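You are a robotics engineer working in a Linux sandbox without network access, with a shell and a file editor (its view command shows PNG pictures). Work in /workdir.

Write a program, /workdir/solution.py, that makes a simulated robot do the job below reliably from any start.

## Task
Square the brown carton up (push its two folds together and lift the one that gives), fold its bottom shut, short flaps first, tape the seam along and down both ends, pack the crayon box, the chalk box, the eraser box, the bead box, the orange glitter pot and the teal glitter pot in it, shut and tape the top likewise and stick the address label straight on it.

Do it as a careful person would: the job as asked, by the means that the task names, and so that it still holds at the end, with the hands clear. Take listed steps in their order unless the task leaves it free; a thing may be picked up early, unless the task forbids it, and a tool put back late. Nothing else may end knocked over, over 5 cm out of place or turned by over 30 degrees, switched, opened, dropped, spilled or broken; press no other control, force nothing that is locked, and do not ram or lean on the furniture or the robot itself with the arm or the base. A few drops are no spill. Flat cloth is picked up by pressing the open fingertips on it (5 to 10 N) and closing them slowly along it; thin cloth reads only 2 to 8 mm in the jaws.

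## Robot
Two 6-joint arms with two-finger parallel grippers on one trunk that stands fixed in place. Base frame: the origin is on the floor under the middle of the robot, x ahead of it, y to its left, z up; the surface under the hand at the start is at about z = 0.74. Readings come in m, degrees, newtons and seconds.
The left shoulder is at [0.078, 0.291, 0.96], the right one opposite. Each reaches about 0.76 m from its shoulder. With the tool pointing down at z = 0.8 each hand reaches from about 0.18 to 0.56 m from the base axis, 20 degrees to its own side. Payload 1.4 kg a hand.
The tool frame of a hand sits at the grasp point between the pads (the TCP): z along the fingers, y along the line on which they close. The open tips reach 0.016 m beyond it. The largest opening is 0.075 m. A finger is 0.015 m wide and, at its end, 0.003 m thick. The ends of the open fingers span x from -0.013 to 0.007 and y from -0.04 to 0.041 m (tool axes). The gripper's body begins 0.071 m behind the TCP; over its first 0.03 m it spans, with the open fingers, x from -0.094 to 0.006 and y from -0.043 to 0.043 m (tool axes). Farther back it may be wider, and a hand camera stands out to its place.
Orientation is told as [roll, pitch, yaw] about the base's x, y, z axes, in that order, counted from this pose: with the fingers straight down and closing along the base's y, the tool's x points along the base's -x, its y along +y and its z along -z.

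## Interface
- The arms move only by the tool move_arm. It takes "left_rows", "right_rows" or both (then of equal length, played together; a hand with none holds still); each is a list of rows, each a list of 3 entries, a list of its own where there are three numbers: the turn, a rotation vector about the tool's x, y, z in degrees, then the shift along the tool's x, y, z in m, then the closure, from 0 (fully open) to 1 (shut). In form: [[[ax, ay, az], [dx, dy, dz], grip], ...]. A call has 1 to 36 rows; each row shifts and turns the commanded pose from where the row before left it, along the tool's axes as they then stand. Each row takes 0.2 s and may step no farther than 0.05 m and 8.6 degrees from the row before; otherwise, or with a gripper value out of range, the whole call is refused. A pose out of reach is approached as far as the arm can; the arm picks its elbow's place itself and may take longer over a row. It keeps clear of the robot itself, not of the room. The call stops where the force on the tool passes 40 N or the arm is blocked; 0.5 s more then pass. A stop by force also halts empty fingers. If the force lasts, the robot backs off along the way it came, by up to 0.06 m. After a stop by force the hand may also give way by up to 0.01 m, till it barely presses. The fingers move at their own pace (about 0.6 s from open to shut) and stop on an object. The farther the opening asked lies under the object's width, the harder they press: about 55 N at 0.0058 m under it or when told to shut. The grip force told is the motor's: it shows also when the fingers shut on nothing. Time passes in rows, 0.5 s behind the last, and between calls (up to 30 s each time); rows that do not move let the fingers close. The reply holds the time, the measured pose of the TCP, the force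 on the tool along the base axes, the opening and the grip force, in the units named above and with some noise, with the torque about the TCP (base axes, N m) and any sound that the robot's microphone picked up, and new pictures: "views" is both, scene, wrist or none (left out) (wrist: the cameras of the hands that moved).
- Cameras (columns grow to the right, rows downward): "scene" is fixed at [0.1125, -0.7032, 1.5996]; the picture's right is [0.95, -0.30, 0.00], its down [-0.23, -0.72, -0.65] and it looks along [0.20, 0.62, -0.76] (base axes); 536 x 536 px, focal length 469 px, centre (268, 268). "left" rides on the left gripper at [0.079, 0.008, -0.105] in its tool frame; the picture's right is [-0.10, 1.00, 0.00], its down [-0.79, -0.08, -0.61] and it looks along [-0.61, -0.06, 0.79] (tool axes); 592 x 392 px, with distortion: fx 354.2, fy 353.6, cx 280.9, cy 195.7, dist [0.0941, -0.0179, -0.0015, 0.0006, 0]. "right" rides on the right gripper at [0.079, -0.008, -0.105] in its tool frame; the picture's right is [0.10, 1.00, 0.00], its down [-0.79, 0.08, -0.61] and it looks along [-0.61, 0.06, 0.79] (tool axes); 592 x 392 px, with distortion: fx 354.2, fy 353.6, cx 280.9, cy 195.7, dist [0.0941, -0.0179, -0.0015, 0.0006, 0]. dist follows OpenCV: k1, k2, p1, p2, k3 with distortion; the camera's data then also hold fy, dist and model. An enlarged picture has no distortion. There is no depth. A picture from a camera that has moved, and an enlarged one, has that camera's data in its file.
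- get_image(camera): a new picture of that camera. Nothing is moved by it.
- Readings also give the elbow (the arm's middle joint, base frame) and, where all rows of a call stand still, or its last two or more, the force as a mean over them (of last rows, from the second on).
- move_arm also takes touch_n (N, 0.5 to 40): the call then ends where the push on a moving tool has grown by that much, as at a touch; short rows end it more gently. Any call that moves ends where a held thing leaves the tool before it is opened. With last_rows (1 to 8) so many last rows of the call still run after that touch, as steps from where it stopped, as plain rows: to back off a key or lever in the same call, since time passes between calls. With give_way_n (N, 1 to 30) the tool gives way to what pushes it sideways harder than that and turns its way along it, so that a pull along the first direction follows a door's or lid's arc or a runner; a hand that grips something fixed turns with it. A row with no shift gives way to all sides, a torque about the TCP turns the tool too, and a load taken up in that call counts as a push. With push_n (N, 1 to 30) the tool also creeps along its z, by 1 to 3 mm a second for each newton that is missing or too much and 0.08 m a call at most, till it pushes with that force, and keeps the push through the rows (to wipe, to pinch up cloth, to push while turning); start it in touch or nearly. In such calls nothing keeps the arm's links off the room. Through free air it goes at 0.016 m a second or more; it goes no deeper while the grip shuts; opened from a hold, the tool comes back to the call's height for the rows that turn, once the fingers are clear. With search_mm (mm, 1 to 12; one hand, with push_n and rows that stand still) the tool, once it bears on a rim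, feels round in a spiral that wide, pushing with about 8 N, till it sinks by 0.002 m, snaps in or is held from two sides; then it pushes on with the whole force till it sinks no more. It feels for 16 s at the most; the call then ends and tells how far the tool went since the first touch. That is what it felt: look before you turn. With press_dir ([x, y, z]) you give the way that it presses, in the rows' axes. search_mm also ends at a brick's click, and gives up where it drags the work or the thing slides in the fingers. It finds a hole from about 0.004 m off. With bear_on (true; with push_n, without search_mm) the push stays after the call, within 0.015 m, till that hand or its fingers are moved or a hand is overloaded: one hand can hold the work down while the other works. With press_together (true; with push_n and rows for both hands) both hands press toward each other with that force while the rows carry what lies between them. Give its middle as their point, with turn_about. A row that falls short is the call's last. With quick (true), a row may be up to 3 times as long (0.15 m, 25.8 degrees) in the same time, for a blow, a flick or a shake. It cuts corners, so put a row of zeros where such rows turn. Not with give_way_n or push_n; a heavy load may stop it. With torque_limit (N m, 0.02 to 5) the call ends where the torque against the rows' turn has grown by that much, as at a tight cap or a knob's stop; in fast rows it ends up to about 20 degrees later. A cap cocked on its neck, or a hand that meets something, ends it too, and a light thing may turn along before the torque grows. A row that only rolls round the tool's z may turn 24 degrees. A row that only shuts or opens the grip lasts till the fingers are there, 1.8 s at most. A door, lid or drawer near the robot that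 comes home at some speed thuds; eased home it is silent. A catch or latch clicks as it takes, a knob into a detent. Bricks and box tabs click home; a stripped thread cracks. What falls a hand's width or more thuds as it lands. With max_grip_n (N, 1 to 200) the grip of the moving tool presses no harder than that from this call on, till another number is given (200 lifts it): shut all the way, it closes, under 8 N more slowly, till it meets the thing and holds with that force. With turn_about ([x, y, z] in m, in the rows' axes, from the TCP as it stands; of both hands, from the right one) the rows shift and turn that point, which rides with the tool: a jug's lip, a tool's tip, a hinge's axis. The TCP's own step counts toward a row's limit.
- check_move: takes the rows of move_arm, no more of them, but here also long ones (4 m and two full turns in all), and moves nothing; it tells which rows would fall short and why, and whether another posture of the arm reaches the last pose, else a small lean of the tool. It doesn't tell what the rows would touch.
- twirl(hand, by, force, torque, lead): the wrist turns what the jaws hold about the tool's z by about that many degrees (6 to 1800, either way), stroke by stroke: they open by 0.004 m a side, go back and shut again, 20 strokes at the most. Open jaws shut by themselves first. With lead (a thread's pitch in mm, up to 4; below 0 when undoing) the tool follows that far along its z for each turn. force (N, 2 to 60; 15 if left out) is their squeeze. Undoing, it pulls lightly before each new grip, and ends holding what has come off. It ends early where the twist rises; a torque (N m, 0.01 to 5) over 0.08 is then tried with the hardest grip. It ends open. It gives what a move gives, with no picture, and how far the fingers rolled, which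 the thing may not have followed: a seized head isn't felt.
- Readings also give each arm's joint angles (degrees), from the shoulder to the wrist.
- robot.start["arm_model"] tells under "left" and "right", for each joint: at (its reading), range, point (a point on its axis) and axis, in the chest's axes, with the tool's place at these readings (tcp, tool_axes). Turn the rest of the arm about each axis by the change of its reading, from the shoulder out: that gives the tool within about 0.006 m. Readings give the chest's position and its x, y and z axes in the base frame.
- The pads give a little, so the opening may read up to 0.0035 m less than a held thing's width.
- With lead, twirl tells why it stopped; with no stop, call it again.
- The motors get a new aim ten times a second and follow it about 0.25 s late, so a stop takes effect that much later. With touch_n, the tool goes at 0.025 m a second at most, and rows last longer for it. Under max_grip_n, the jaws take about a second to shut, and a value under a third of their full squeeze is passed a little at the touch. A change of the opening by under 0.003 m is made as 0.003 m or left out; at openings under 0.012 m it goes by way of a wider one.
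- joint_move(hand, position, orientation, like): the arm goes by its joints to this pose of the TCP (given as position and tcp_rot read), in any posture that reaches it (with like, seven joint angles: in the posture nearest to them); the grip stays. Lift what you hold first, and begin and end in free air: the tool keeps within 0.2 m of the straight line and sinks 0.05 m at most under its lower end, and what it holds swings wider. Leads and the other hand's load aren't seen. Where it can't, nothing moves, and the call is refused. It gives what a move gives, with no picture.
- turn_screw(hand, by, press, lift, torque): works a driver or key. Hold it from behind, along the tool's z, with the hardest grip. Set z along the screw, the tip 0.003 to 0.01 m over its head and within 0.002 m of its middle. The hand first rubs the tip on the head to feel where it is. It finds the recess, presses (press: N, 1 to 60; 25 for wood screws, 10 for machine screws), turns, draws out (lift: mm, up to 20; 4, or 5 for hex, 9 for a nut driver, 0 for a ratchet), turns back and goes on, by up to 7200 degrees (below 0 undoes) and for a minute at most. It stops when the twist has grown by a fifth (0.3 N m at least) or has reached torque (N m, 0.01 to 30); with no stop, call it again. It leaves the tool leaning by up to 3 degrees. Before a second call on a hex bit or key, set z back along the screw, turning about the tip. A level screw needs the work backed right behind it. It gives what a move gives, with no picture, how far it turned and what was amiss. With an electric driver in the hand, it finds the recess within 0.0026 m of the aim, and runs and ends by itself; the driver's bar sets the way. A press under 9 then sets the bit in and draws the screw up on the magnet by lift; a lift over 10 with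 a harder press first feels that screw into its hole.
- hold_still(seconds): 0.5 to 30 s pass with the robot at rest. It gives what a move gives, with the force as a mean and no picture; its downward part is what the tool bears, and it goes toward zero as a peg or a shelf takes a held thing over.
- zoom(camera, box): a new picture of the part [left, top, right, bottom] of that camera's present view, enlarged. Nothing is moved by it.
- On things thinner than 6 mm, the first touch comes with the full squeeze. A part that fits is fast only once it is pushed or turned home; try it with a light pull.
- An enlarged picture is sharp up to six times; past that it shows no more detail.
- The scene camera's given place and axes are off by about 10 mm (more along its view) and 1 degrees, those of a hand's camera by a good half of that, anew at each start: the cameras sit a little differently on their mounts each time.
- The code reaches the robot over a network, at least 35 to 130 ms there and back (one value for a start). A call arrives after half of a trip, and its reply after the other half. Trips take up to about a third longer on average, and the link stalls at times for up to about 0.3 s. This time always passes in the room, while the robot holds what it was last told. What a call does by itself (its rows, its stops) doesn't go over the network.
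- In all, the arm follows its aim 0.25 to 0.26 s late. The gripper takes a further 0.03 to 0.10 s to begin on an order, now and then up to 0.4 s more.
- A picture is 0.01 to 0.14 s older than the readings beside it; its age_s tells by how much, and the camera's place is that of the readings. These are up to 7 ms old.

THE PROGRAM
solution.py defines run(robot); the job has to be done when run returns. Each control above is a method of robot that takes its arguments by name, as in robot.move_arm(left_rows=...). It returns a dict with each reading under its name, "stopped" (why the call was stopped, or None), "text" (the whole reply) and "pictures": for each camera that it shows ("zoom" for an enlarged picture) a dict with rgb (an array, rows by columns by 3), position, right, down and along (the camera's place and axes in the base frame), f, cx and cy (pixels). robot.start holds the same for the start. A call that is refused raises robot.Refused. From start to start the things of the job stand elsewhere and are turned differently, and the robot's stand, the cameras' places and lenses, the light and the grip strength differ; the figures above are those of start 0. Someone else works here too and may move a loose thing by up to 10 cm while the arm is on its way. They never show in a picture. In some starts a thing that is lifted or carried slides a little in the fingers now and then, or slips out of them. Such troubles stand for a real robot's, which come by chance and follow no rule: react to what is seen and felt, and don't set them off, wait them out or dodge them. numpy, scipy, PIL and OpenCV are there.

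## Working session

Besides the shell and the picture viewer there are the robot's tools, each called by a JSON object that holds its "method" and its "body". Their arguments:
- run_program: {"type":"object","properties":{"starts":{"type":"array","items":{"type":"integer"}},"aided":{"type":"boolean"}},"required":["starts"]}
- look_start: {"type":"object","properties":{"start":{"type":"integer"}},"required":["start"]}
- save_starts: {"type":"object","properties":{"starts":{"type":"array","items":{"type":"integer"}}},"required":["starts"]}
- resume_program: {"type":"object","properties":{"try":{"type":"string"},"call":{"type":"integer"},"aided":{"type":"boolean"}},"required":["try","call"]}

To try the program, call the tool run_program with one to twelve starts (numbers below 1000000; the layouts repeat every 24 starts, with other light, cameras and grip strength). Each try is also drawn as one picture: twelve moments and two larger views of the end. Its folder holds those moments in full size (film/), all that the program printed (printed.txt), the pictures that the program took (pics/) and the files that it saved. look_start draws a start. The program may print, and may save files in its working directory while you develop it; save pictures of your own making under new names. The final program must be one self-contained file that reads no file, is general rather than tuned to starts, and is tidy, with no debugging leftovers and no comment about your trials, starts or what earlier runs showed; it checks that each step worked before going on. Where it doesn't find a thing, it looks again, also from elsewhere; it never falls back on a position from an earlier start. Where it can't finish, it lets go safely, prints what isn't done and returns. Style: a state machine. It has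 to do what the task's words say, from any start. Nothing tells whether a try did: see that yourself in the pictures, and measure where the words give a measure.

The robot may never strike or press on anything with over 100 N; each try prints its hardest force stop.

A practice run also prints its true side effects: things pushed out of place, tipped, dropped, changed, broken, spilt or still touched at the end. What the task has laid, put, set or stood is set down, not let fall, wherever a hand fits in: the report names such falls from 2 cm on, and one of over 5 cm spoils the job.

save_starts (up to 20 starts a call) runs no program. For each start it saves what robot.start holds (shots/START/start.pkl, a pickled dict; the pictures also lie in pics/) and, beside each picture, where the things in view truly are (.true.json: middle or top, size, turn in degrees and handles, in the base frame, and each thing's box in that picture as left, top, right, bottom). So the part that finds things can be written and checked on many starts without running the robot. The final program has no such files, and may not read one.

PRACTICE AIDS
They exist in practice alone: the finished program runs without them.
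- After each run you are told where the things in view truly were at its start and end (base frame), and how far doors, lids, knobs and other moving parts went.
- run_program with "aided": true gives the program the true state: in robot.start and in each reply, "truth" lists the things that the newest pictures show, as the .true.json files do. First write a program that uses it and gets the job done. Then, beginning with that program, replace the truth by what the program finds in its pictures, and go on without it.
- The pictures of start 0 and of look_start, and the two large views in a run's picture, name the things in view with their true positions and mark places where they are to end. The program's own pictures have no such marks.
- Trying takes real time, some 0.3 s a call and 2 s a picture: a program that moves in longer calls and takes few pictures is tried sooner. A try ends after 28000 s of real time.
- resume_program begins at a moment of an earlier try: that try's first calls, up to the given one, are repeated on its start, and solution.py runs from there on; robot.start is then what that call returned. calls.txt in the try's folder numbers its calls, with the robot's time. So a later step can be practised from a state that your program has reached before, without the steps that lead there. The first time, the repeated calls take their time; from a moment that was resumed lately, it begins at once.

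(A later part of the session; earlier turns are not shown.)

```bash
cd /workdir/dev && cat > t202.py <<'E'
from off import *
import lib,sys
job=pickle.load(open('/workdir/tmp/job2_label.pkl','rb')); body=job.body
L=object.__new__(Labelling); L.body=body
print(job.carton.pose.p, job.carton.pose.yaw)
for pinch in [(50,1),(50,-1),(70,1),(80,1),(80,-1),(90,1)]:
    print(pinch)
    for yaw in (-60,-37,-15):
        rows=[]
        for x in (.44,.47,.51):
            r=[]
            for y in (-.05,0,.05,.1,.15,.2):
                L.carton=C=standing(x,y,yaw,upper=SHUT,lower=SHUT)
                at=[(turn,pitch,0) for turn in (0,180) for pitch in (20,30,40)]
                lays=body.easiest("right", [[L.choose(pinch,*b).pose(LAYING[0],.012), L.pose(LAYING[-1]), L.off(.03)] for b in at],[TABLE_TOP],width=.01,touched=[C.hull])
                r.append('%3d%s'%(max(lays.max(),-99),'abcABC'[lays.argmax()]))
            rows.append(' '.join(r))
        print('  ',yaw,' | '.join(rows))
E
python3 t202.py
```

```text
[ 0.47  -0.05   0.788] -36.999999999917144
(50, 1)
   -60 -33a -41a -49a -55a -57b -58a | -23a -30a -36a -42a -48a -53a | -18a -22a -27a -32a -36a -40a
   -37  -9b -12b -16b -12a -14a -16a |  -6b  -5a  -7a  -9a -12a -14a |  -3b  -2a  -5a  -7a  -9a -11a
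   -15  -6c  -2c   2b   0b   0a  -1a |   0c   2b   3b   2a   1a   0a |   7c   8b   5b   5a   3a   1a
(50, -1)
   -60  16c  16c  16c  16c  12c -16c |  22c  20c  19c  18c  11c -16c |  23c  23c  21c  20c   9c -18c
   -37   7c  18c  19c  18c  18c  18c |  10c  21c  23c  23c  23c  23c |  16c  23c  23c  23c  23c  23c
   -15  -5c   2c  11c  21c  23c  23c |   0c   6c  15c  23c  23c  23c |   7c  13c  22c  23c  23c  23c
(70, 1)
   -60 -18b -11a -16b -18b -14a -16a | -14b  -8a -10a -11a -13a -14a |  -8b  -6a  -8a  -9a -11a -12a
   -37 -33c -21c -14c  -5b  -4a  -5a | -23c -15c -10b  -4b  -3a  -4a | -12c  -9c  -4b  -1a  -2a  -3a
   -15  -7c  -9c  -6c  -5c   0b   1a |   1c  -1c  -2c  -1b   1b   1a |   5c   1c   2b   3b   3a   2a
(80, 1)
   -60 -34c -21c -12b  -8b  -8b  -9b | -29c -17c  -9b  -5a  -6a  -6a | -21c -13b  -5b  -5a  -5a  -6a
   -37 -44c -35c -24c -14c  -6b  -3a | -33c -27c -19c -12b  -3b  -2a | -22c -17c -11c  -6b  -1a  -2a
   -15 -14c -17c -15c -10c  -6b   0b |  -6c  -9c  -8c  -6b  -1b   0a |   0c  -3c  -2b   0b   1a   0a
(80, -1)
   -60  -9c -30c -27c -25c -23c -21c | -10b  -7c  -3c   0c   2c   4c |  -1c   5c  13c  15c  15c  15c
   -37 -31c -18c  -8c  -7a  -5c  -2c | -23c -13c  -5c   3c  11c  15c | -14c  -7c   0c   6c  14c  15c
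   -15 -19c -17c -12c  -5c   1c   8c | -10c -10c  -6c  -1c   4c  11c |   0c  -1c   0c   4c  10c  15c
(90, 1)
   -60 -49a -36a -25a -14a  -4a  -2a | -41a -31a -21a -11a  -2a  -2a | -32a -24a -15a  -7a  -2a  -2a
   -37 -46a -40a -32a -23a -14a  -5a | -37a -32a -25a -18a -10a  -2a | -26a -23a -17a -11a  -4a  -2a
   -15 -25a -24a -20a -15a  -9a  -3a | -18a -17a -14a  -9a  -4a  -2a |  -9a  -8a  -6a  -2a  -2a  -2a
```

```bash
cd /workdir/dev && cat > t202.py <<'E'
from off import *
import lib,sys
job=pickle.load(open('/workdir/tmp/job2_label.pkl','rb')); body=job.body
L=object.__new__(Labelling); L.body=body
def pose(self, slope, above=0.0):
    pinch, pitch, twist = self.hold
    held = vec(LABEL[0] / 2 - FREE_LENGTH * cos(slope), 0, FREE_LENGTH * sin(slope) + above + .0003 * twist)
    return self.aim @ self.holding(held, pinch, pitch, twist)
Labelling.pose=pose
for pinch in [(50,1),(60,1),(80,1),(90,1)]:
    print(pinch)
    for yaw in (-60,-37,-15):
        rows=[]
        for x in (.44,.47,.51):
            r=[]
            for y in (-.05,.03,.1,.17):
                L.carton=C=standing(x,y,yaw,upper=SHUT,lower=SHUT)
                at=[(0,pitch,twist) for twist in (0,5,10,15,20,25,30) for pitch in (20,10,0)]
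                lays=body.easiest("right", [[L.choose(pinch,*b).pose(b[1]+18,.012), L.pose(LAYING[-1]), L.off(.03)] for b in at],[TABLE_TOP],width=.01,touched=[C.hull])
                k=np.argmax(lays>8)
                r.append('%2d/%-2d'%at[k][1:] if lays[k]>8 else '  -  ')
            rows.append(' '.join(r))
        print('  ',yaw,' | '.join(rows))
L.carton=C=standing(.47,-.05,-37,upper=SHUT,lower=SHUT)
for pinch in [(50,1),(80,1)]:
  for b in [(0,10,0),(0,10,10),(0,10,20),(0,30,28)]:
    print(pinch,b); why(body,'right',[L.choose(pinch,*b).pose(b[1]+18,.012), L.pose(LAYING[-1])],[C.hull,TABLE_TOP,STAND],.01)
print(LIMITS.T)
E
python3 t202.py
```

```text
(50, 1)
   -60   -     -     -     -   |   -     -     -     -   |  0/10   -     -     -  
   -37   -   10/20  0/20  0/20 | 20/30 10/15 10/10  0/10 | 20/20 10/10 10/5  10/5 
   -15   -   20/25 20/5  20/5  | 20/30 20/15 20/5  20/5  | 20/15 20/5  20/5  20/0 
(60, 1)
   -60   -     -     -     -   |  0/20   -     -     -   |  0/15  0/10  0/5   0/5 
   -37   -   20/25 10/25 10/25 |   -   20/15 10/10 10/0  | 20/25 20/10 10/5  10/0 
   -15 20/30 20/25 20/10 20/5  | 20/25 20/10 20/10 20/5  | 20/10 20/10 20/5  20/0 
(80, 1)
   -60   -    0/20  0/20   -   | 10/30 10/15 10/10 10/0  | 10/20 10/15 10/5  10/0 
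   -37   -   20/25 20/15 10/20 | 20/30 20/15 20/15 10/10 | 20/15 20/15 20/10 10/5 
   -15 20/10 20/15 20/10 20/10 | 20/10 20/10 20/10 20/5  | 20/5  20/10 20/5  20/5 
(90, 1)
   -60   -   10/20  0/25  0/25 |   -    0/15 10/10 10/5  | 20/20 10/15 10/10 10/5 
   -37 20/30 20/20 10/15 10/10 | 20/20  0/15 20/15 20/10 | 20/15 20/15 10/10  0/5 
   -15 10/15 20/10 20/10 20/10 |  0/15 20/10 20/10 10/5  |  0/15 20/5  20/5  20/5 
(50, 1) (0, 10, 0)
    j(39,37,160,-102,115,101):-14 o2 b6 -14 | j(42,53,157,-114,117,102):-26 o2 b6 -20
(50, 1) (0, 10, 10)
    j(38,20,160,-77,113,98):2 o2 b6 1 | j(41,37,160,-92,115,99):-4 o2 b6 -14
(50, 1) (0, 10, 20)
    j(38,8,156,-52,111,95):6 o2 b6 38 | j(40,22,158,-68,113,96):4 o2 b6 4
(50, 1) (0, 30, 28)
    j(26,-2,138,-8,90,101):17 o0 b18 87 | j(32,8,148,-29,95,105):13 o0 b18 18
(80, 1) (0, 10, 0)
    j(17,45,154,-109,63,99):-21 o2 b6 34 | j(19,59,151,-120,65,99):-32 o0 b20 -1
(80, 1) (0, 10, 10)
    j(17,28,155,-82,62,93):6 o2 b6 42 | j(19,43,154,-96,64,93):-8 o0 b20 7
(80, 1) (0, 10, 20)
    j(17,15,151,-54,62,86):11 o0 b18 54 | j(19,27,153,-69,64,87):9 o0 b18 12
(80, 1) (0, 30, 28)
    j(10,11,135,-18,48,90):27 o0 b18 86 | j(15,23,144,-41,52,94):18 o0 b18 16
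[[-148.  -88.    2.  -88.    2. -118.]
 [ 173.  118.  175.   88.  178.  118.]]
```

```bash
cd /workdir && sed -n '/^def sliding_way/,/^class Squaring/p' src/g1_square.py; grep -n "CARTON_CLAMPS\|def couples\|FLAT_PRESSES" src/*.py | head; grep -A12 "== return_gun" runs/147_start83/log.txt | grep -v "clamp\|shove" | cut -c1-170 | head -40; grep -c "== return_gun" runs/147_*/log.txt
```

```text
def sliding_way(start, goal, shape, card):
    """Frames from one place to another, bent away from the card. `shape` is the thing's block in its frame."""
    way = [start]
    steps = int(max(norm(goal.p - start.p) / .02, abs(wrap(goal.yaw - start.yaw)) / 8)) + 1
    for step in range(steps):
        way.append(start.toward(goal, (step + 1) / steps))
        while gap(moved(shape, way[-1]), [card]) < .012:
            way[-1] = way[-1].shifted(-.003 * X)
    return way


def slide(body, way, shape, pairs):
    """Slide a thing through frames with a fingertip of each hand, at the best of these pairs of points, as far as the
    arms allow. The flat carton is pressed from above. The opened one is pressed from two sides, and best behind its
    middle, or else its front edge digs in. Returns the frame that it has come to."""
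    touched = [[TABLE_TOP, moved(shape, frame)] for frame in way]
    around = [Block(box.pose, box.half + .006) for box in body.surroundings]
    course = unit(way[-1].p - way[0].p) * (shape is not FLAT)
    plans = []
    for pair in pairs + [pair[::-1] for pair in pairs]:
        spots = np.array([frame @ np.array(pair) for frame in way])
        apart = (spots[:, 0] - spots[:, 1])[:, 1] > -.03
        lever = spots[0].mean(0) - way[0].p
        if apart[:2].all():
            rooms = [body.rooms(hand, spots[:, k], around, touched) for k, hand in enumerate(HANDS)]
            least = np.minimum.accumulate(np.where(apart, np.min([room.max(1) for room in rooms], 0), -9))
            count = int((least > 6).sum())
            liking = (.01 * least[count - 1] + .3 * min(spots[:max(count, 1), :, 0].min(), .34)
                      - 5 * max(lever @ course, -.02) - 4 * abs(np.cross(lever, course)[2]))
            plans.append((count + liking, count, pair, spots, rooms))
    for _, count, pair, spots, rooms in sorted(plans, key=lambda plan: -plan[0]):
        if count < 2:
            break
        pushes = np.array([[-Z if shape is FLAT else frame.R @ into_wall(point) for point in pair] for frame in way[:count]])
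        attitudes = [smoothest(rooms[k][:count], -25 * pushes[:, k] @ ATTITUDES[:, :, 2].T) for k in range(2)]
        poses = [[tip_at(spot, R) if shape is FLAT else touching(spot, R, push)
                  for spot, R, push in zip(spots[:, k], attitudes[k], pushes[:, k])] for k in range(2)]
        gaps = [body.clearance("left", body.left.angles(left)[None], [], body.right.angles(right), 0)[0]
                for left, right in zip(*poses)]
        count = int((np.minimum.accumulate(gaps) > .003).sum())
        if count < 2:
            continue
        log("  slide", count, "of", len(way), ints(1000 * way[0].local(spots[0]).ravel()), ints(1000 * np.array(gaps)))
        first, last = ([poses[k][n].shifted(-.016 * pushes[n, k]) for k in range(2)] for n in (0, count - 1))
        for hand, pose in zip(HANDS, first):
            body.approach(hand, pose.shifted(.015 * Z), 1, 0)
        body.move(*([first[k], poses[k][0]] for k in range(2)), speed=.04)
        if shape is FLAT:
            body.drag(poses[0][:count], poses[1][:count], 4)
        elif norm(np.cross(pair[1] - pair[0], into_wall(pair[0]))) > .01:
            body.shove(poses[0][:count], poses[1][:count], pushes[:count])
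        else:
            body.clamp(poses[0][:count], poses[1][:count], 9)
        body.move(*([(pose, FREE), pose.shifted(.02 * Z)] for pose in last), speed=.06)
        return way[count - 1]
    raise Trouble("the carton cannot be slid")


class Squaring:
src/g1_square.py:6:FLAT_PRESSES = [(vec(*a, .012), vec(*b, .012)) for a, b in (
src/g1_square.py:9:CARTON_CLAMPS = [(vec(-END, 0, -.015), vec(END, 0, -.015))] + [
src/g1_square.py:13:def couples(sense):
src/h_job.py:242:        self.flat = slide(body, way, FLAT, FLAT_PRESSES)
src/h_job.py:365:        pose = slide(body, way, shape, couples(np.sign(turn)) if turning else CARTON_CLAMPS)
== return_gun #970 t1803 wall 2211
   #971 carton (525,-65,788) 1 th90 (90,90,90,90) o0.74 c1.73 s1.00 |  in (533,-66,748) -179.0
   #975 gun (405,-497) 56 o0.89 c1.58 s0.55 err (-3,3) 0
#982 t1825 gun r (389,-553,745) e(1,-1,0) r(0,0,0) f(1,0,-5) w22 F5 L(13,9,-12)
   #989 gun (578,-304) 14 o0.86 c1.57 s0.58 err (-4,1) 1
== None #990 t1842 wall 2245
end #990 t1842 wall 2245 []
runs/147_start118/log.txt:0
runs/147_start135/log.txt:0
runs/147_start73/log.txt:2
runs/147_start76/log.txt:1
runs/147_start79/log.txt:0
runs/147_start83/log.txt:1
runs/147_start87/log.txt:0
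runs/147_start89/log.txt:1
runs/147_start90/log.txt:3
runs/147_start92/log.txt:0
runs/147_start95/log.txt:0
runs/147_start98/log.txt:0
```

```bash
cd /workdir && sed -n '/== check_tape #9/,$p' runs/147_start83/log.txt | cut -c1-190; sed -n '/== return_gun/,$p' runs/147_start90/log.txt | grep -v "clamp\|shove" | cut -c1-170 | head; for r in 73 76 89 90; do grep -A1 "== check_tape\|== smooth_label\|== return_gun" runs/147_start$r/log.txt | grep carton | tail -4 | cut -c1-70; done
```

```text
== check_tape #906 t1662 wall 2047
   #907 carton (476,-62,788) -28 th90 (90,90,90,90) o0.95 c1.93 s1.00 |  in (484,-64,748) 152.0
  tape seen [1. 1. 1.]
== label #916 t1686 wall 2062
   #918 feeder (603,-516) 29 o0.98 c1.64 s1.00 err (-5,1) 0
  label (np.float64(23.818805816966112), (-50, 1), (30, 10), (180, 40, 0))
    label taken (-14,-8,74) yaw -8.8 tilt 34
== stick_label #927 t1710 wall 2080
    label laid (5,-7,26) yaw -1.2 tilt 30
   #934 label (4,-6,0) -0.9 o0.93 c1.53 s0.98
  attitude left (19,20,20) (10,-18,-98)
== smooth_label #945 t1752 wall 2132
   #946 carton (477,-63,788) -27 th90 (90,90,90,90) o0.74 c1.62 s1.00 |  in (485,-64,748) 152.0
   #947 label (3,-4,0) -0.5 o0.97 c1.55 s1.00
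  attitude left (26,21,28,28,17,28,28,28) (13,-73,-67)
  attitude right (42,34,35,28,35,31,35,34,46,28,37,31,43) (38,14,-91)
   stroke (-31,5,-2)
   stroke (-30,-18,-2)
   stroke (-16,30,-3)
   #967 carton (525,-65,788) 1 th90 (90,90,90,90) o0.74 c1.73 s1.00 |  in (533,-66,748) -179.0
    label smoothed (4,2,-1) yaw -1.0 tilt 0
   #969 carton (525,-65,788) 1 th90 (90,90,90,90) o0.74 c1.73 s1.00 |  in (533,-66,748) -179.0
   #970 label (2,-3,0) -1.0 o0.97 c1.55 s1.00
== return_gun #970 t1803 wall 2211
   #971 carton (525,-65,788) 1 th90 (90,90,90,90) o0.74 c1.73 s1.00 |  in (533,-66,748) -179.0
   #975 gun (405,-497) 56 o0.89 c1.58 s0.55 err (-3,3) 0
#982 t1825 gun r (389,-553,745) e(1,-1,0) r(0,0,0) f(1,0,-5) w22 F5 L(13,9,-12)
   #989 gun (578,-304) 14 o0.86 c1.57 s0.58 err (-4,1) 1
== None #990 t1842 wall 2245
end #990 t1842 wall 2245 []
== return_gun #1011 t1864 wall 2274
   #1012 carton (473,-54,788) -33 th90 (90,90,90,90) o0.74 c1.72 s1.00 |  in (471,-55,748) 148.0
  attitudes (17,18,18,17,17) (-15,-85,-50) (-15,-85,-50)
  attitudes (26,21,19,18,17) (43,75,-50) (48,82,-31)
  slide 5 of 5 (0,79,-15,0,-79,-15) (134,134,134,134,134)
   #1029 carton (494,0,788) -33 th90 (90,90,90,90) o0.73 c1.71 s1.00 |  Kb:90 Fb:90 Rb:90 Kt:90 Ft:90 Rt:90 Kw:92 Rw:88 in (493,0,748) 147.0
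== return_gun #1029 t1900 wall 2314
   #1030 carton (494,0,788) -32 th90 (90,90,90,90) o0.73 c1.71 s1.00 |  Kb:90 Fb:90 Rb:90 Kt:90 Ft:90 Rt:90 Kw:92 in (493,0,748) 147.0
  attitudes (19,19,19,19) (15,-85,-50) (15,-85,-50)
  attitudes (22,22,22,22) (48,82,-31) (48,82,-31)
   #1210 carton (470,-60,788) -35 th94 (90,90,90,90) o0.97 c1.96 s1.00
   #1254 carton (470,-60,788) -34 th94 (90,90,90,90) o0.75 c1.74 s1.00
   #1281 carton (472,-61,788) -33 th94 (90,90,90,90) o0.75 c1.74 s1.00
   #1297 carton (484,-43,788) -33 th94 (90,90,90,90) o0.75 c1.74 s1.00
   #498 carton (472,-61,861) -32 th90 (90,90,90,90) o0.95 c1.93 s1.00 
   #1069 carton (478,-48,788) -39 th90 (90,90,90,90) o0.96 c1.94 s1.00
   #1110 carton (477,-49,788) -39 th90 (90,90,90,90) o0.72 c1.70 s1.00
   #1135 carton (477,-49,788) -39 th90 (90,90,90,90) o0.72 c1.70 s1.00
   #338 carton (492,-54,861) -40 th90 (90,90,90,90) o0.95 c1.76 s1.00 
   #986 carton (478,-42,788) -40 th90 (90,90,90,90) o0.93 c1.73 s1.00 
   #1037 carton (478,-42,788) -40 th90 (90,90,90,90) o0.78 c1.57 s1.00
   #1064 carton (479,-42,788) -40 th90 (90,90,90,90) o0.79 c1.58 s1.00
   #985 carton (476,-56,788) -31 th90 (90,90,90,90) o0.74 c1.72 s1.00 
   #1012 carton (473,-54,788) -33 th90 (90,90,90,90) o0.74 c1.72 s1.00
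   #1030 carton (494,0,788) -32 th90 (90,90,90,90) o0.73 c1.71 s1.00 |
   #1047 carton (500,45,788) -28 th90 (90,90,90,90) o0.73 c1.71 s1.00 
```

```bash
cd /workdir && for r in 147_start73 147_start76 147_start89 147_start90 140_start88 140_start89 140_start94; do echo $r $(grep "  label (np" runs/$r/log.txt | sed 's/.*), (\(.*\))$/\1/') $(sed -n '/== smooth_label/,$p' runs/$r/log.txt | grep "attitude right\|stroke" | sed 's/.* (/(/'); done; sed -n '/^class Arm/,$p' src/b_arm.py
```

```text
147_start73 180, 40, 0) (10,18,-98) (-52,0,1) (-56,-24,0) (-49,26,1)
147_start76 0, 30, 0) (10,18,-98) (-55,-5,1) (-59,-29,0) (-53,20,1)
147_start89 180, 40, 0) (20,7,-98) (-64,5,-1) (-60,-23,-2) (-56,30,-1)
147_start90 0, 20, 20) (21,0,-98) (-58,3,2) (-63,-20,2) (-57,31,2)
140_start88 0, 30, 0)
140_start89 180, 30, 10)
140_start94 180, 40, 0)
class Arm:
    """One arm: its calibration, its last readings and what it was last told."""

    def __init__(self, hand, reply):
        self.hand, self.foot = hand, vec(.06, .3 * SIDE[hand], .919)
        self.errors = USUAL_ERRORS.copy()
        self.sent = read_pose(reply, hand)
        self.aim = joint_angles(hand, self.sent)
        self.lead = self.bias = np.zeros(6)
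        self.force = np.zeros(3)
        self.carry()
        self.read(reply)
        self.astray = True
        self.grip = closure(self.width)
        picture = reply["pictures"][hand]
        self.mount = self.sent.inverse() @ Camera(picture).pose

    def read(self, reply):
        self.q = joint_angles(self.hand, read_pose(reply, self.hand))
        self.width, self.joints = reply[self.hand + "_gripper_width"], list(reply[self.hand + "_joint angles"])

    def carry(self, held=None, balls=np.zeros((0, 4)), weight=0.0, weight_at=np.zeros(3)):
        """Note what the hand holds: its frame in the tool's axes, balls that cover it and its weight."""
        frame = BASE if held is None else held
        self.held, self.load = held, np.c_[frame @ balls[:, :3], balls[:, 3]]
        self.weight, self.weight_at, self.presses_at = weight, frame @ weight_at, TIP

    @property
    def pinching(self):
        return self.grip == 1 and self.width > .0012

    def pose_at(self, q):
        p, R, _ = true_chain(self.hand, q, self.errors)
        return Pose(p[0], R[0])

    @property
    def strain(self):
        """How far each motor is behind its command."""
        return self.aim + self.lead + self.bias - self.q

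    def bias_for(self, q, force):
        """How far beyond these angles the soft motors must be sent to bear the load and press."""
        if not self.weight and not force.any():
            return np.zeros(6)
        return (levers(self.hand, q, self.presses_at) @ force
                + levers(self.hand, q, self.weight_at)[..., 2] * self.weight) / STIFFNESS

    def force_for(self, deflection):
        """The force at the pressing point that best explains so much give in the motors."""
        per_newton = levers(self.hand, self.q, self.presses_at) / STIFFNESS[:, None]
        return np.linalg.lstsq(per_newton / FRICTION[:, None], deflection / FRICTION, rcond=None)[0]

    @property
    def felt(self):
        """The force with which the hand presses."""
        return self.force_for(self.strain - self.bias_for(self.q, np.zeros(3)))

    @property
    def wanting(self):
        """The further force that would bring the hand to its aim."""
        return self.force_for(self.aim - self.q + WIND_UP * self.strain)

    @property
    def pose(self):
        return self.pose_at(self.q - WIND_UP * self.strain)

    @property
    def aimed(self):
        return self.pose_at(self.aim)

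    @property
    def tip(self):
        return self.pose @ TIP

    @property
    def lag(self):
        return self.tip - self.aimed @ TIP

    def angles(self, pose):
        """The motor angles that really bring the tool to a pose, or to each of a stack of poses."""
        foot = foot_error(self.hand, self.errors).inverse()
        q = joint_angles(self.hand, Pose(foot @ pose.p, foot.R @ pose.R))
        return q - joint_errors(self.hand, q.reshape(-1, 6), self.errors).reshape(q.shape)

    def room(self, *poses):
        return float(room_in_joints(self.angles(stack(poses))).min())

    def in_joints(self, rows):
        """Rows of (pose, grip, force) with motor angles for the poses. The arm stops short of poses just beyond its reach."""
        q, reached, least = self.aim, self.aimed, min(-3, room_in_joints(self.aim) - 1)
        for pose, grip, force in rows:
            if self.room(pose) > least:
                q, reached = self.angles(pose), pose
            elif norm(pose.p - reached.p) > .03:
                raise Trouble(f"the {self.hand} arm cannot reach")
            yield q, grip, force

    def balls(self, q, width=None):
        """Middles (rows by balls by 3) and radii of balls that cover the arm and its load."""
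        p, R, links = true_chain(self.hand, q, self.errors)
        finger = FINGER_BALLS + vec(0, (self.width if width is None else width) / 2, 0, 0)
        tool = np.vstack([finger, finger * vec(1, -1, 1, 1), PALM_BALLS, self.load])
        spots = [(0, 1, .5, .05), (0, 1, .8, .05), (1, 2, .3, .06), (2, 3, .25, .04), (2, 3, .5, .04),
                 (2, 3, .75, .04), (2, 3, 1, .045), (3, 4, 1, .038), (4, 5, 1, .04)]
        along = np.stack([links[:, a] + part * (links[:, b] - links[:, a]) for a, b, part, _ in spots], 1)
        middles = np.concatenate([along, p[:, None] + np.einsum("nij,kj->nki", R, tool[:, :3])], 1)
        return middles, np.r_[[spot[3] for spot in spots], tool[:, 3]]

    def claim(self, q, middles, radii, force):
        """The arm's balls as the other arm must shun them. The robot also guards the links where they are told to be."""
        radii = radii + ELBOW_ROOM * (np.arange(len(radii)) < 6)
        if not force.any():
            return middles, radii
        told = self.balls(q + self.bias_for(q, force))[0]
        return np.concatenate([middles, told[:, :LINKS]], 1), np.r_[radii, radii[:LINKS]]
```

```bash
cd /workdir && for r in 73 76 83 89 90 98; do echo $r; grep -A7 "grip [ot].*pot True" runs/147_start$r/log.txt | grep "  in (\| in l\|let go" | cut -c1-150| sed 's/T(.*//' ; grep "pot (" runs/147_start$r/log.txt | grep "^       "; done
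```

```text
73
  in (-76,-21,-7) room 11 tilted 6 up [-0.006  0.006  0.004] over 0 yaw 8 (-1,-7,-100)
#794 in l (-74,-19,19) e(2,0,2) r1 f(-1,-1,0) w37 
#798 let go l (-81,-22,-7) e(-2,0,0) r1 f(-1,-1,-3) w51 
  in (-75,23,-10) room 9 tilted 6 up [-0.006 -0.003  0.   ] over 0 yaw -4 (-1,7,-100)
#827 in l (-67,9,31) e(8,-4,16) r2 f(-1,1,-6) w37 
#831 let go l (-75,25,1) e(3,3,10) r1 f(-1,-1,-8) w51 
       orange glitter pot (-77,-19,-20) 88 0
       orange glitter pot (-83,-20,-22) -14 88
       teal glitter pot (-77,29,-20) 26 0
76
  in (-73,-24,-7) room 11 tilted 6 up [-0.003  0.003  0.008] over 0 yaw 12 (0,-7,-100)
#858 in l (-72,-15,18) e(-4,-1,0) r0 f(-1,0,1) w37 
#862 let go l (-70,-23,-5) e(1,0,1) r0 f(-2,-1,-1) w51 
  in (-76,24,-9) room 10 tilted 6 up [-0.006 -0.003  0.004] over 0 yaw -4 (-1,7,-100)
#892 in l (-66,11,27) e(1,-2,12) r2 f(-2,1,-3) w37 
#896 let go l (-73,30,2) e(0,6,10) r1 f(-1,-1,-6) w51 
       orange glitter pot (-71,-24,-20) 8 0
       orange glitter pot (-76,-23,-22) 18 88
       teal glitter pot (-89,29,-20) 59 0
83
  in (-76,-24,-10) room 9 tilted 6 up [-0.006  0.003  0.004] over 0 yaw 12 (0,-7,-100)
#693 in l (-79,-21,19) e(-2,-2,4) r0 f(-1,0,0) w37 
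#697 let go l (-78,-30,-6) e(2,-2,3) r0 f(-1,0,-2) w51 
  in (-65,24,-1) room 9 tilted 15 up [ 0.003 -0.003  0.008] over 0 yaw 11 (24,7,-97)
#726 in l (-60,6,28) e(-3,-1,4) r1 f(-1,1,-2) w37 
#730 let go l (-69,19,-2) e(0,0,-2) r1 f(0,1,3) w51 
       orange glitter pot (-69,-22,-20) -49 0
       orange glitter pot (-68,-25,-20) -48 0
       teal glitter pot (-70,30,-20) -36 0
89
  in (-67,-21,-6) room 12 tilted 6 up [0.003 0.006 0.008] over 0 yaw 12 (0,-7,-100)
#768 in l (-69,-14,18) e(-2,7,-1) r1 f(-1,-2,0) w36 
#772 let go l (-71,-26,-4) e(-1,-3,2) r0 f(-1,-2,0) w50 
  in (-67,24,-8) room 11 tilted 6 up [ 0.003 -0.003  0.004] over 0 yaw -12 (0,7,-100)
#801 in l (-68,20,17) e(-2,5,0) r0 f(-1,-1,0) w37 
#805 let go l (-69,23,-6) e(-1,3,1) r0 f(-1,-1,0) w52 
       orange glitter pot (-64,-25,-22) -77 88
       orange glitter pot (-66,-25,-22) -77 88
       teal glitter pot (-75,29,-20) -83 0
90
  in (-73,-26,-8) room 9 tilted 9 up [-0.003  0.     0.004] over 0 yaw 11 (1,-14,-99)
#721 in l (-70,-20,19) e(-4,2,2) r0 f(-1,-1,0) w37 
#725 let go l (-69,-26,-5) e(0,-1,2) r0 f(-2,-1,0) w52 
  in (-73,24,-11) room 9 tilted 6 up [-0.003 -0.003  0.   ] over 0 yaw -8 (-1,7,-100)
#755 in l (-77,24,3) e(-9,2,-10) r1 f(-1,0,0) w37 
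#759 let go l (-73,26,-15) e(-6,1,-4) r1 f(-1,0,-1) w51 
       orange glitter pot (-81,-29,-20) 64 0
       orange glitter pot (-81,-35,-20) 67 0
       teal glitter pot (-85,22,-20) 17 0
98
  in (-73,-21,-7) room 11 tilted 6 up [-0.003  0.006  0.008] over 0 yaw 8 (-1,-7,-100)
#785 in l (-67,-16,18) e(6,0,1) r1 f(-1,-1,-2) w37 
#789 let go l (-77,-22,-10) e(-1,0,-4) r1 f(1,-1,0) w52 
  in (-73,23,-7) room 12 tilted 6 up [-0.003 -0.003  0.004] over 0 yaw -12 (0,7,-100)
#817 in l (-67,14,21) e(4,-2,3) r1 f(0,1,-3) w37 
#821 let go l (-64,24,5) e(10,2,11) r2 f(0,1,-5) w51 
       orange glitter pot (-71,-18,-20) -67 0
       orange glitter pot (-83,-19,-20) -63 0
       teal glitter pot (-65,31,-20) 84 0
```

```bash
cd /workdir && cat > tmp/e3.py <<'E'
exec(open('dev/ed.py').read())
sub('g5_pack', 'np.sign(good.goes_to[1]) * (DIVIDE - across), 0)', 'np.sign(good.goes_to[1]) * (DIVIDE - across), 0)')
print([l for l in open('/workdir/src/g5_pack.py') if 'DIVIDE' in l])
E
python3 tmp/e3.py; sed -n 1,72p src/f_carton.py
```

```text
['FLOOR, DIVIDE = -.040, .004\n', '    over_the_middle = np.maximum(np.sign(good.goes_to[1]) * (DIVIDE - across), 0).max(-1)\n']


# ---------------------------------------------------------------- the opened carton

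LONG, SHORT, FLAP, SKIN = .2135, .1535, .075, .0018
NEAR, FAR, RIGHT, LEFT = range(4)
HINGE_HEIGHT = (.0425, .0425, .0465, .0465)
HALF_WIDTH = (SHORT / 2, SHORT / 2, LONG / 2, LONG / 2)
SLIT = .0035
END, WALL = LONG / 2 + SKIN, SHORT / 2 + SKIN


class Carton(namedtuple("Carton", "pose corner upper lower")):
    """The carton about its middle: x along the long walls, z toward the flaps being worked on.

    `corner` is the angle between its walls. `upper` and `lower` hold the angles of the flaps at the
    two ends (0 open, 90 shut), named as they stand for taping: the short ones NEAR and FAR, then
    the long ones RIGHT and LEFT."""

    def hinge(self, side, end=1):
        """A flap's hinge: x points into the carton, z along the open flap."""
        across = SHORT / 2 * vec(cos(self.corner), sin(self.corner), 0)
        place, yaw = [(-LONG / 2 * X, self.corner - 90), (LONG / 2 * X, self.corner + 90),
                      (-across, 90), (across, -90)][side]
        turn = rot(Z, yaw) if end > 0 else rot(Z, yaw) @ rot(X, 180)
        return self.pose @ Pose(place + end * HINGE_HEIGHT[side] * Z, turn)

    def flap_frame(self, side, end=1, angle=None):
        angle = (self.upper if end > 0 else self.lower)[side] if angle is None else angle
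        return self.hinge(side, end) @ Pose(np.zeros(3), rot(Y, angle))

    def flap(self, side, end=1, angle=None):
        half = HALF_WIDTH[side] - SLIT
        return block(self.flap_frame(side, end, angle), (-SKIN, -half, 0), (SKIN, half, FLAP))

    def flaps_up(self, but):
        """The upper flaps that still stand, but for one."""
        return [self.flap(side) for side in range(4) if side != but and self.upper[side] < 80]

    def wall(self, side):
        half = HALF_WIDTH[side]
        return block(self.hinge(side), (-SKIN, -half, -2 * HINGE_HEIGHT[side]), (SKIN, half, 0))

    @property
    def walls(self):
        return [self.wall(side) for side in range(4)]

    @property
    def panels(self):
        return self.walls + [self.flap(side, end) for end in (1, -1) for side in range(4)]

    @property
    def hull(self):
        """The smallest box along its own axes that holds it."""
        points = self.pose.local(np.vstack([corners_of(panel) for panel in self.panels]))
        return block(self.pose, points.min(0), points.max(0))

    def on_flap(self, side, angle, radius=.055, along=0.0):
        """Where a fingertip is when it bears on the outside of an upper flap."""
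        return self.flap_frame(side, 1, angle) @ vec(-.004, along, radius)

    def folded(self, sides, angle):
        return self._replace(upper=tuple(angle if side in sides else was for side, was in enumerate(self.upper)))


OPEN, SHUT = (0.0,) * 4, (90.0,) * 4


def standing(x, y, yaw, corner=90.0, upper=OPEN, lower=OPEN):
    """The carton standing on its lower flaps, open or shut."""
    height = HINGE_HEIGHT[LEFT] + (FLAP if lower == OPEN else SKIN)
    return Carton(level(x, y, TABLE + height, yaw), corner, upper, lower)
```

```bash
cd /workdir && cat > tmp/e3.py <<'E'
exec(open('dev/ed.py').read())
sub('g5_pack', 'np.maximum(np.sign(good.goes_to[1]) * (DIVIDE - across), 0).max(-1)', 'np.maximum(np.sign(good.goes_to[1]) * (DIVIDE - across) + .006 * is_round(good), 0).max(-1)')
sub('g5_pack', '''        best = np.argmin(crowding(rooms[:, None], 24) + 300 * np.abs(steps).sum(1) + 2 * tilts)
''', '''        straight = is_round(good) and len(way) < 3
        best = np.argmin(crowding(rooms[:, None], 24) + np.abs(steps) @ (vec(6e3, 1e5, 0) if straight else vec(300, 300, 0)) + 2 * tilts)
''')
sub('g5_pack', '''up to above the flaps."""''', '''up to above the flaps. A pot goes straight past its neighbour."""''')
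sub('g5_pack', '''    body.move(left=way[-2:0:-1], speed=.06); dbg("in")
''', '''    body.move(left=way[-2:1:-1], speed=.06)
    if is_round(GOODS[name]):
        body.settle("left", tries=1); dbg("nearly")
    body.move(left=way[1], speed=.06); dbg("in")
''')
sub('g5_pack', 'closure(arm.width + .014)] * 3', 'closure(arm.width + .013)] * 3')

between('g6_label', 'class Labelling:', '    @staticmethod', '''class Labelling:
    """The right hand pinches the label's free end, draws it off, and lays it from its other end on.

    The pinch has a bearing in the label's plane and one or the other finger on top. The hand cannot be
    held level, so the held end is pitched and twisted, at the feeder and over the lid, as far as needed.
    A twisted label lands askew, so the plan may choose one of the other places for the carton."""

    def __init__(self, body, label, carton, elsewhere=()):
        self.body, self.label, self.taken = body, label, False
        self.others = [TABLE_TOP] + [thing for name, thing in body.things.items() if name not in ("carton", "feeder")]
        bends, picks = [(pitch, twist) for pitch in (0, 10, 20, 30, 40) for twist in (0, 10, 20, 30, 38)], {}
        for pinch in [(bearing, flip) for bearing in range(-100, 101, 10) for flip in (1, -1)]:
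            rooms = body.easiest("right", [self.drawing(pinch, *bend) for bend in bends], self.others + [carton.hull],
                                 width=.02, touched=[feeder_under(label)])
            costs = crowding(rooms[:, None], 14) + [.01 * pitch ** 2 + .02 * twist ** 2 for pitch, twist in bends]
            if rooms[costs.argmin()] > -3:
                picks[pinch] = costs.min(), bends[costs.argmin()]
        plans = [self.plan(picks, carton, 0)]
        if plans[0][0] > 55:
            plans += [self.plan(picks, other, 45) for other in elsewhere]
        cost, self.carton, pinch, lay = min(plans, key=lambda plan: plan[0])
        if pinch is None:
            raise Trouble("the label is out of reach")
        log("  label", ints([min(plan[0], 999) for plan in plans]), ints(1000 * self.carton.pose.p[:2]), round(self.carton.pose.yaw), pinch, picks[pinch][1], lay)
        self.way = self.drawing(pinch, *picks[pinch][1])
        self.choose(pinch, *lay)

    def plan(self, picks, carton, extra):
        """The cost, the carton, the pinch and the bend of the best way to lay the label with the carton standing so."""
        body, self.carton = self.body, carton
        bends = [(turn, pitch, twist) for turn in (0, 180) for pitch in (10, 20, 30, 40) for twist in (0, 5, 10, 15, 22, 28)]
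        steep, plans = ATTITUDES[ATTITUDES[:, 2, 2] < -.6][::2], [(np.inf, carton, None, None)]
        for pinch, (cost, _) in sorted(picks.items(), key=lambda pick: pick[1])[:14]:
            ways = [[self.choose(pinch, *bend).pose(LAYING[0], .012), self.pose(LAYING[-1]), self.off(.03)] for bend in bends]
            rooms = body.easiest("right", ways, self.others + [feeder_under(self.label)], width=.01, touched=[carton.hull])
            costs = crowding(rooms[:, None], 14) + [.04 * (pitch - 30) ** 2 + .3 * twist ** 2 for _, pitch, twist in bends]
            if rooms[costs.argmin()] > -3:
                self.choose(pinch, *bends[costs.argmin()])
                pin = body.ease("left", tip_at(self.pin, steep), width=0, touched=[carton.hull],
                                partner=body.right.angles(self.pose(LAYING[-1]))).max()
                plans.append((extra + cost + costs.min() + crowding(vec(pin), 16), carton, pinch, bends[costs.argmin()]))
        return min(plans, key=lambda plan: plan[0])

''')
sub('g6_label', 'max(pitch, slope - 18), twist)', 'pitch, twist)')
sub('g6_label', '''    def bring(self):
''', '''    def bring(self):
        self.aim = self.place
''')
between('g6_label', '    def correct(self, seen):', '    def stick(self):', '''    def correct(self, seen):
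        """Lift it off again and lay it so that what is seen comes to its place; tell whether the arm can."""
        lifted, before = self.pose(LAYING[1], .012), self.aim
        self.aim = self.place @ seen.inverse() @ before
        if not near(self.aim, self.place, .04, 16) or self.body.right.room(self.pose(LAYING[0], .012), self.pose(LAYING[-1])) < 0:
            self.aim = before
            return False
        self.body.move(right=lifted, speed=.04)
        self.lower()
        return True

''')
sub('g6_label', '''strokes the label down toward the end that was held."""
''', '''strokes the label down, toward the robot."""
    label = label.turned(rot(Z, 180 * (label.R[:, 0] @ carton.pose.R[:, 0] < 0)), label.p)
''')
sub('g6_label', 'R = put_finger(body, "right", ends, carton, 6,', 'R = put_finger(body, "right", ends, carton, 5,')
sub('g6_label', 'tip_at(start, R), -6 * Z]', 'tip_at(start, R), -5 * Z]')
sub('g6_label', '2 * unit(end - start) - 6 * Z', '2 * unit(end - start) - 5 * Z')
sub('g6_label', '''def put_finger(''', '''def labelling_spots(card, on_table):
    """Places for the shut carton that give the right arm more room to lay the label level."""
    cartons = [standing(x, y, yaw, upper=SHUT, lower=SHUT) for x in (.47, .51) for y in (.03, .09) for yaw in (-37, -22)]
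    return [carton for carton in cartons if on_table(carton.pose.p) > .11 and gap(carton.hull, [card]) > .03]


def put_finger(''')
sub('g7_see', '''"""The label near its place on the lid, sloping down to it by this much; None if it is not there."""''', '''"""The fit of the label near its place on the lid, sloping down to it by this much; None if it is not there."""''')
sub('g7_see', '''                return fit.found
        return None

    def posture''', '''                return fit
        return None

    def posture''')
between('h_job', '    def label(self):', '    def smooth_label(self):', '''    def label(self):
        body, eyes = self.body, self.eyes
        if self.labelling and self.labelling.taken:
            return "stick_label"
        self.see_carton(bend=(0,) * 4)
        body.travel("right", body.lookout("right", eyes.places["feeder"].shifted(.075 * Z).p, .25))
        if not eyes.confirm("feeder", "right"):
            return "label"
        elsewhere = labelling_spots(body.things["card"], eyes.on_table) if self.visits["label"] < 4 else []
        labelling = Labelling(body, eyes.places["feeder"].shifted(.075 * Z), self.carton, elsewhere)
        if labelling.carton is not self.carton:
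            self.slide_carton(labelling.carton.pose)
            body.park("left")
            return "label"
        self.labelling = labelling
        labelling.take(); label_view(self, self.labelling, "taken")
        return "stick_label"

    def stick_label(self):
        labelling = self.labelling
        if not labelling.taken:
            return "smooth_label"
        labelling.bring(); label_view(self, labelling, "laid")
        for _ in range(3):
            laid = self.eyes.label(labelling.place, LAYING[2])
            if laid is None:
                self.labelling = None
                return "label"
            if laid.contrast < 1.3 or near(laid.found, labelling.place, .02, 4) or not labelling.correct(laid.found):
                break
        labelling.stick()
        return "smooth_label"

    def see_label(self):
        """The label on the lid, and whether it lies straight and in its place."""
        before = self.labelling.carton.pose
        place = self.see_carton(bend=(0,) * 4).pose @ before.inverse() @ self.labelling.place
        label = self.eyes.label(place)
        if label is None:
            raise Trouble("the label is not on the lid")
        return label.found, near(label.found, place, .03, 10)

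''')
sub('h_job', '"turn": 10, "pack": 12}', '"turn": 10, "pack": 12,\n             "label": 8}')
sub('h_job', '''        self.body.park(*HANDS); self.see_carton(bend=(0,) * 4); label_view(self, self.labelling, "smoothed")
        if self.see_label()[1]:
''', '''        self.body.park(*HANDS)
        _, straight = self.see_label(); label_view(self, self.labelling, "smoothed")
        if straight:
''')
E
python3 tmp/e3.py; cat src/*.py > tmp/lib.py; cat > dev/t201.py <<'E'
from off import *
import lib,sys,time
for n in map(int,sys.argv[1:]):
    job=pickle.load(open('/workdir/tmp/job%d_label.pkl'%n,'rb')); body=job.body; t=time.time()
    lib.log=lambda *a: print(n, *a[1:], end=' ')
    label=job.eyes.places['feeder'].shifted(.075*Z)
    try:
        L=Labelling(body,label,job.carton,labelling_spots(body.things['card'],lambda p: p[0]-EDGE[n]))
        print(body.ease("right", stack([L.pose(48,.012),L.pose(10),L.off(.03)]), L.others, width=.01, touched=[L.carton.hull]).round(), '%.0fs'%(time.time()-t))
    except Trouble as e: print(n,e)
E
cd dev; (timeout 560 python3 t201.py 0 1 2 3 4 5 6 7 8 9 10 11 > ../tmp/a.txt &  timeout 560 python3 t201.py 12 13 14 15 16 17 18 19 20 21 22 23 > ../tmp/b.txt; wait); cat ../tmp/a.txt ../tmp/b.txt
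```

```text
0 (298) (435,-50) -37 (-80, -1) (10, 30) (180, 10, 10) [ 1. -1.  3.] 1s
1 (187,149,116,116,107,102,90,97,96) (510,30) -22 (40, 1) (30, 20) (0, 20, 5) [13. 11. 10.] 4s
2 (309,267,233,247,230,237,199,219,199) (510,90) -22 (80, 1) (0, 38) (0, 20, 10) [19. 17. 15.] 2s
3 (36) (470,-50) -37 (-60, 1) (40, 20) (180, 40, 5) [18. 16. 13.] 1s
4 (44) (470,-50) -37 (40, -1) (10, 38) (0, 30, 0) [24. 21. 20.] 1s
5 (187,149,116,110,106,102,90,91,90) (510,90) -22 (50, 1) (10, 30) (0, 20, 5) [13. 11. 10.] 4s
6 (187,154,115,118,106,115,103,95,94) (510,90) -22 (50, 1) (40, 20) (0, 20, 5) [13. 11. 10.] 4s
7 (187,150,156,124,107,137,118,99,114) (510,90) -37 (-70, -1) (30, 20) (180, 10, 5) [13. 12. 11.] 4s
8 (202,147,113,109,97,99,87,88,87) (510,90) -22 (50, 1) (30, 20) (0, 20, 5) [13. 11. 10.] 4s
9 (118,150,136,114,110,138,129,98,117) (510,90) -37 (-70, -1) (10, 30) (180, 10, 5) [13. 12. 11.] 5s
10 (187,162,148,131,116,146,97,110,98) (510,30) -22 (20, 1) (30, 10) (0, 10, 5) [16. 10. 10.] 4s
11 (15) (470,-50) -37 (-40, 1) (30, 10) (180, 40, 0) [16. 16. 16.] 1s
12 (187,148,104,108,96,109,96,89,88) (510,90) -22 (50, 1) (30, 20) (0, 20, 5) [13. 11. 10.] 4s
13 (54) (470,-50) -37 (30, -1) (10, 38) (0, 30, 0) [31. 23. 24.] 1s
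14 (10) (470,-50) -37 (10, -1) (30, 0) (0, 30, 0) [21. 19. 19.] 1s
15 (204,148,104,113,101,98,86,89,88) (510,30) -22 (40, 1) (20, 20) (0, 20, 5) [13. 11. 10.] 4s
16 (30) (470,-50) -37 (30, -1) (10, 38) (0, 30, 0) [31. 23. 24.] 1s
17 (108,115,97,91,95) (510,90) -37 (-70, -1) (10, 20) (180, 10, 5) [13. 12. 11.] 2s
18 (133,154,108,113,101,115,101,95,94) (510,90) -22 (50, 1) (40, 20) (0, 20, 5) [13. 11. 10.] 4s
19 (187,147,104,108,96,102,90,88,87) (510,90) -22 (50, 1) (30, 20) (0, 20, 5) [13. 11. 10.] 4s
20 (28) (470,-50) -37 (-50, 1) (40, 10) (180, 40, 0) [13. 12. 12.] 1s
21 (212,147,114,110,98,102,90,88,87) (510,90) -22 (50, 1) (30, 20) (0, 20, 5) [13. 11. 10.] 4s
22 (202,147,104,109,97,88,87) (510,90) -22 (50, 1) (30, 20) (0, 20, 5) [13. 11. 10.] 3s
23 (187,144,116,111,99,102,90,85,84) (510,90) -22 (50, 1) (30, 10) (0, 20, 5) [13. 11. 10.] 4s
```

```bash
cd /workdir && cat > tmp/e3.py <<'E'
exec(open('dev/ed.py').read())
sub('g6_label', 'in sorted(picks.items(), key=lambda pick: pick[1])[:14]:', 'in picks.items():')
sub('g6_label', 'for x in (.47, .51) for y in (.03, .09) for yaw in (-37, -22)]', 'for x in (.44, .475, .51) for y in (.03, .1) for yaw in (-37, -20)]')
E
python3 tmp/e3.py; cat src/*.py > tmp/lib.py; 
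cd dev; (timeout 560 python3 t201.py 0 1 2 3 4 5 6 7 8 9 10 11 > ../tmp/a.txt &  timeout 560 python3 t201.py 12 13 14 15 16 17 18 19 20 21 22 23 > ../tmp/b.txt; wait); cat ../tmp/a.txt ../tmp/b.txt
```

```text
0 (287,168) (440,30) -20 (70, 1) (0, 38) (0, 30, 10) [14. 11.  6.] 2s
1 (47) (470,-50) -37 (-40, 1) (40, 30) (180, 40, 0) [16. 16. 16.] 1s
2 (309,346,235,261,237,259,204,249,206,237,196,214,199) (510,30) -20 (80, 1) (0, 38) (0, 30, 10) [15. 13. 13.] 2s
3 (29) (470,-50) -37 (-40, 1) (40, 20) (180, 40, 0) [16. 16. 16.] 1s
4 (44) (470,-50) -37 (40, -1) (10, 38) (0, 30, 0) [24. 21. 20.] 1s
5 (152,194,189,123,110,133,110,97,96,102,81,91,85) (510,30) -20 (40, 1) (30, 20) (0, 20, 5) [14. 13. 11.] 11s
6 (187,192,150,128,108,138,107,108,100,115,103,95,89) (510,100) -20 (50, 1) (40, 20) (0, 20, 5) [13. 12. 11.] 10s
7 (98,137,144,125,126,135,151,110,112,137,118,96,101) (510,100) -37 (-70, -1) (30, 20) (180, 10, 5) [14. 13. 11.] 10s
8 (41) (470,-50) -37 (20, -1) (40, 0) (0, 30, 0) [25. 22. 20.] 1s
9 (118,170,169,124,126,135,128,101,115,138,126,95,104) (510,100) -37 (-70, -1) (10, 30) (180, 10, 5) [14. 13. 11.] 8s
10 (100,138,155,134,135,138,142,118,98,138,97,107,98) (510,30) -20 (20, 1) (30, 10) (0, 10, 5) [17. 10. 12.] 10s
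11 (15) (470,-50) -37 (-40, 1) (30, 10) (180, 40, 0) [16. 16. 16.] 1s
12 (187,197,140,141,98,144,96,108,94,109,88,89,81) (510,100) -20 (60, 1) (30, 20) (0, 20, 5) [15. 14. 11.] 8s
13 (54) (470,-50) -37 (30, -1) (10, 38) (0, 30, 0) [31. 23. 24.] 1s
14 (10) (470,-50) -37 (10, -1) (30, 0) (0, 30, 0) [21. 19. 19.] 1s
15 (128,173,134,127,102,138,96,112,92,98,77,89,83) (510,30) -20 (40, 1) (20, 20) (0, 20, 5) [14. 13. 11.] 10s
16 (30) (470,-50) -37 (30, -1) (10, 38) (0, 30, 0) [31. 23. 24.] 1s
17 (45) (490,-60) -37 (-50, 1) (40, 30) (180, 40, 0) [13. 12. 11.] 1s
18 (133,205,128,147,103,149,101,112,100,115,98,95,86) (510,100) -20 (60, 1) (20, 30) (0, 20, 5) [15. 14. 11.] 9s
19 (187,186,143,125,98,135,96,106,92,102,81,88,81) (510,30) -20 (40, 1) (30, 20) (0, 20, 5) [14. 13. 11.] 8s
20 (28) (470,-50) -37 (-40, 1) (40, 20) (180, 40, 0) [16. 16. 16.] 1s
21 (212,202,168,163,100,146,106,110,93,102,81,88,82) (510,30) -20 (40, 1) (30, 20) (0, 20, 5) [14. 13. 11.] 8s
22 (46) (470,-50) -37 (20, -1) (40, 0) (0, 30, 0) [25. 22. 20.] 1s
23 (187,196,171,134,101,143,110,108,90,102,81,85,79) (510,100) -20 (50, 1) (30, 10) (0, 20, 5) [13. 12. 11.] 9s
```

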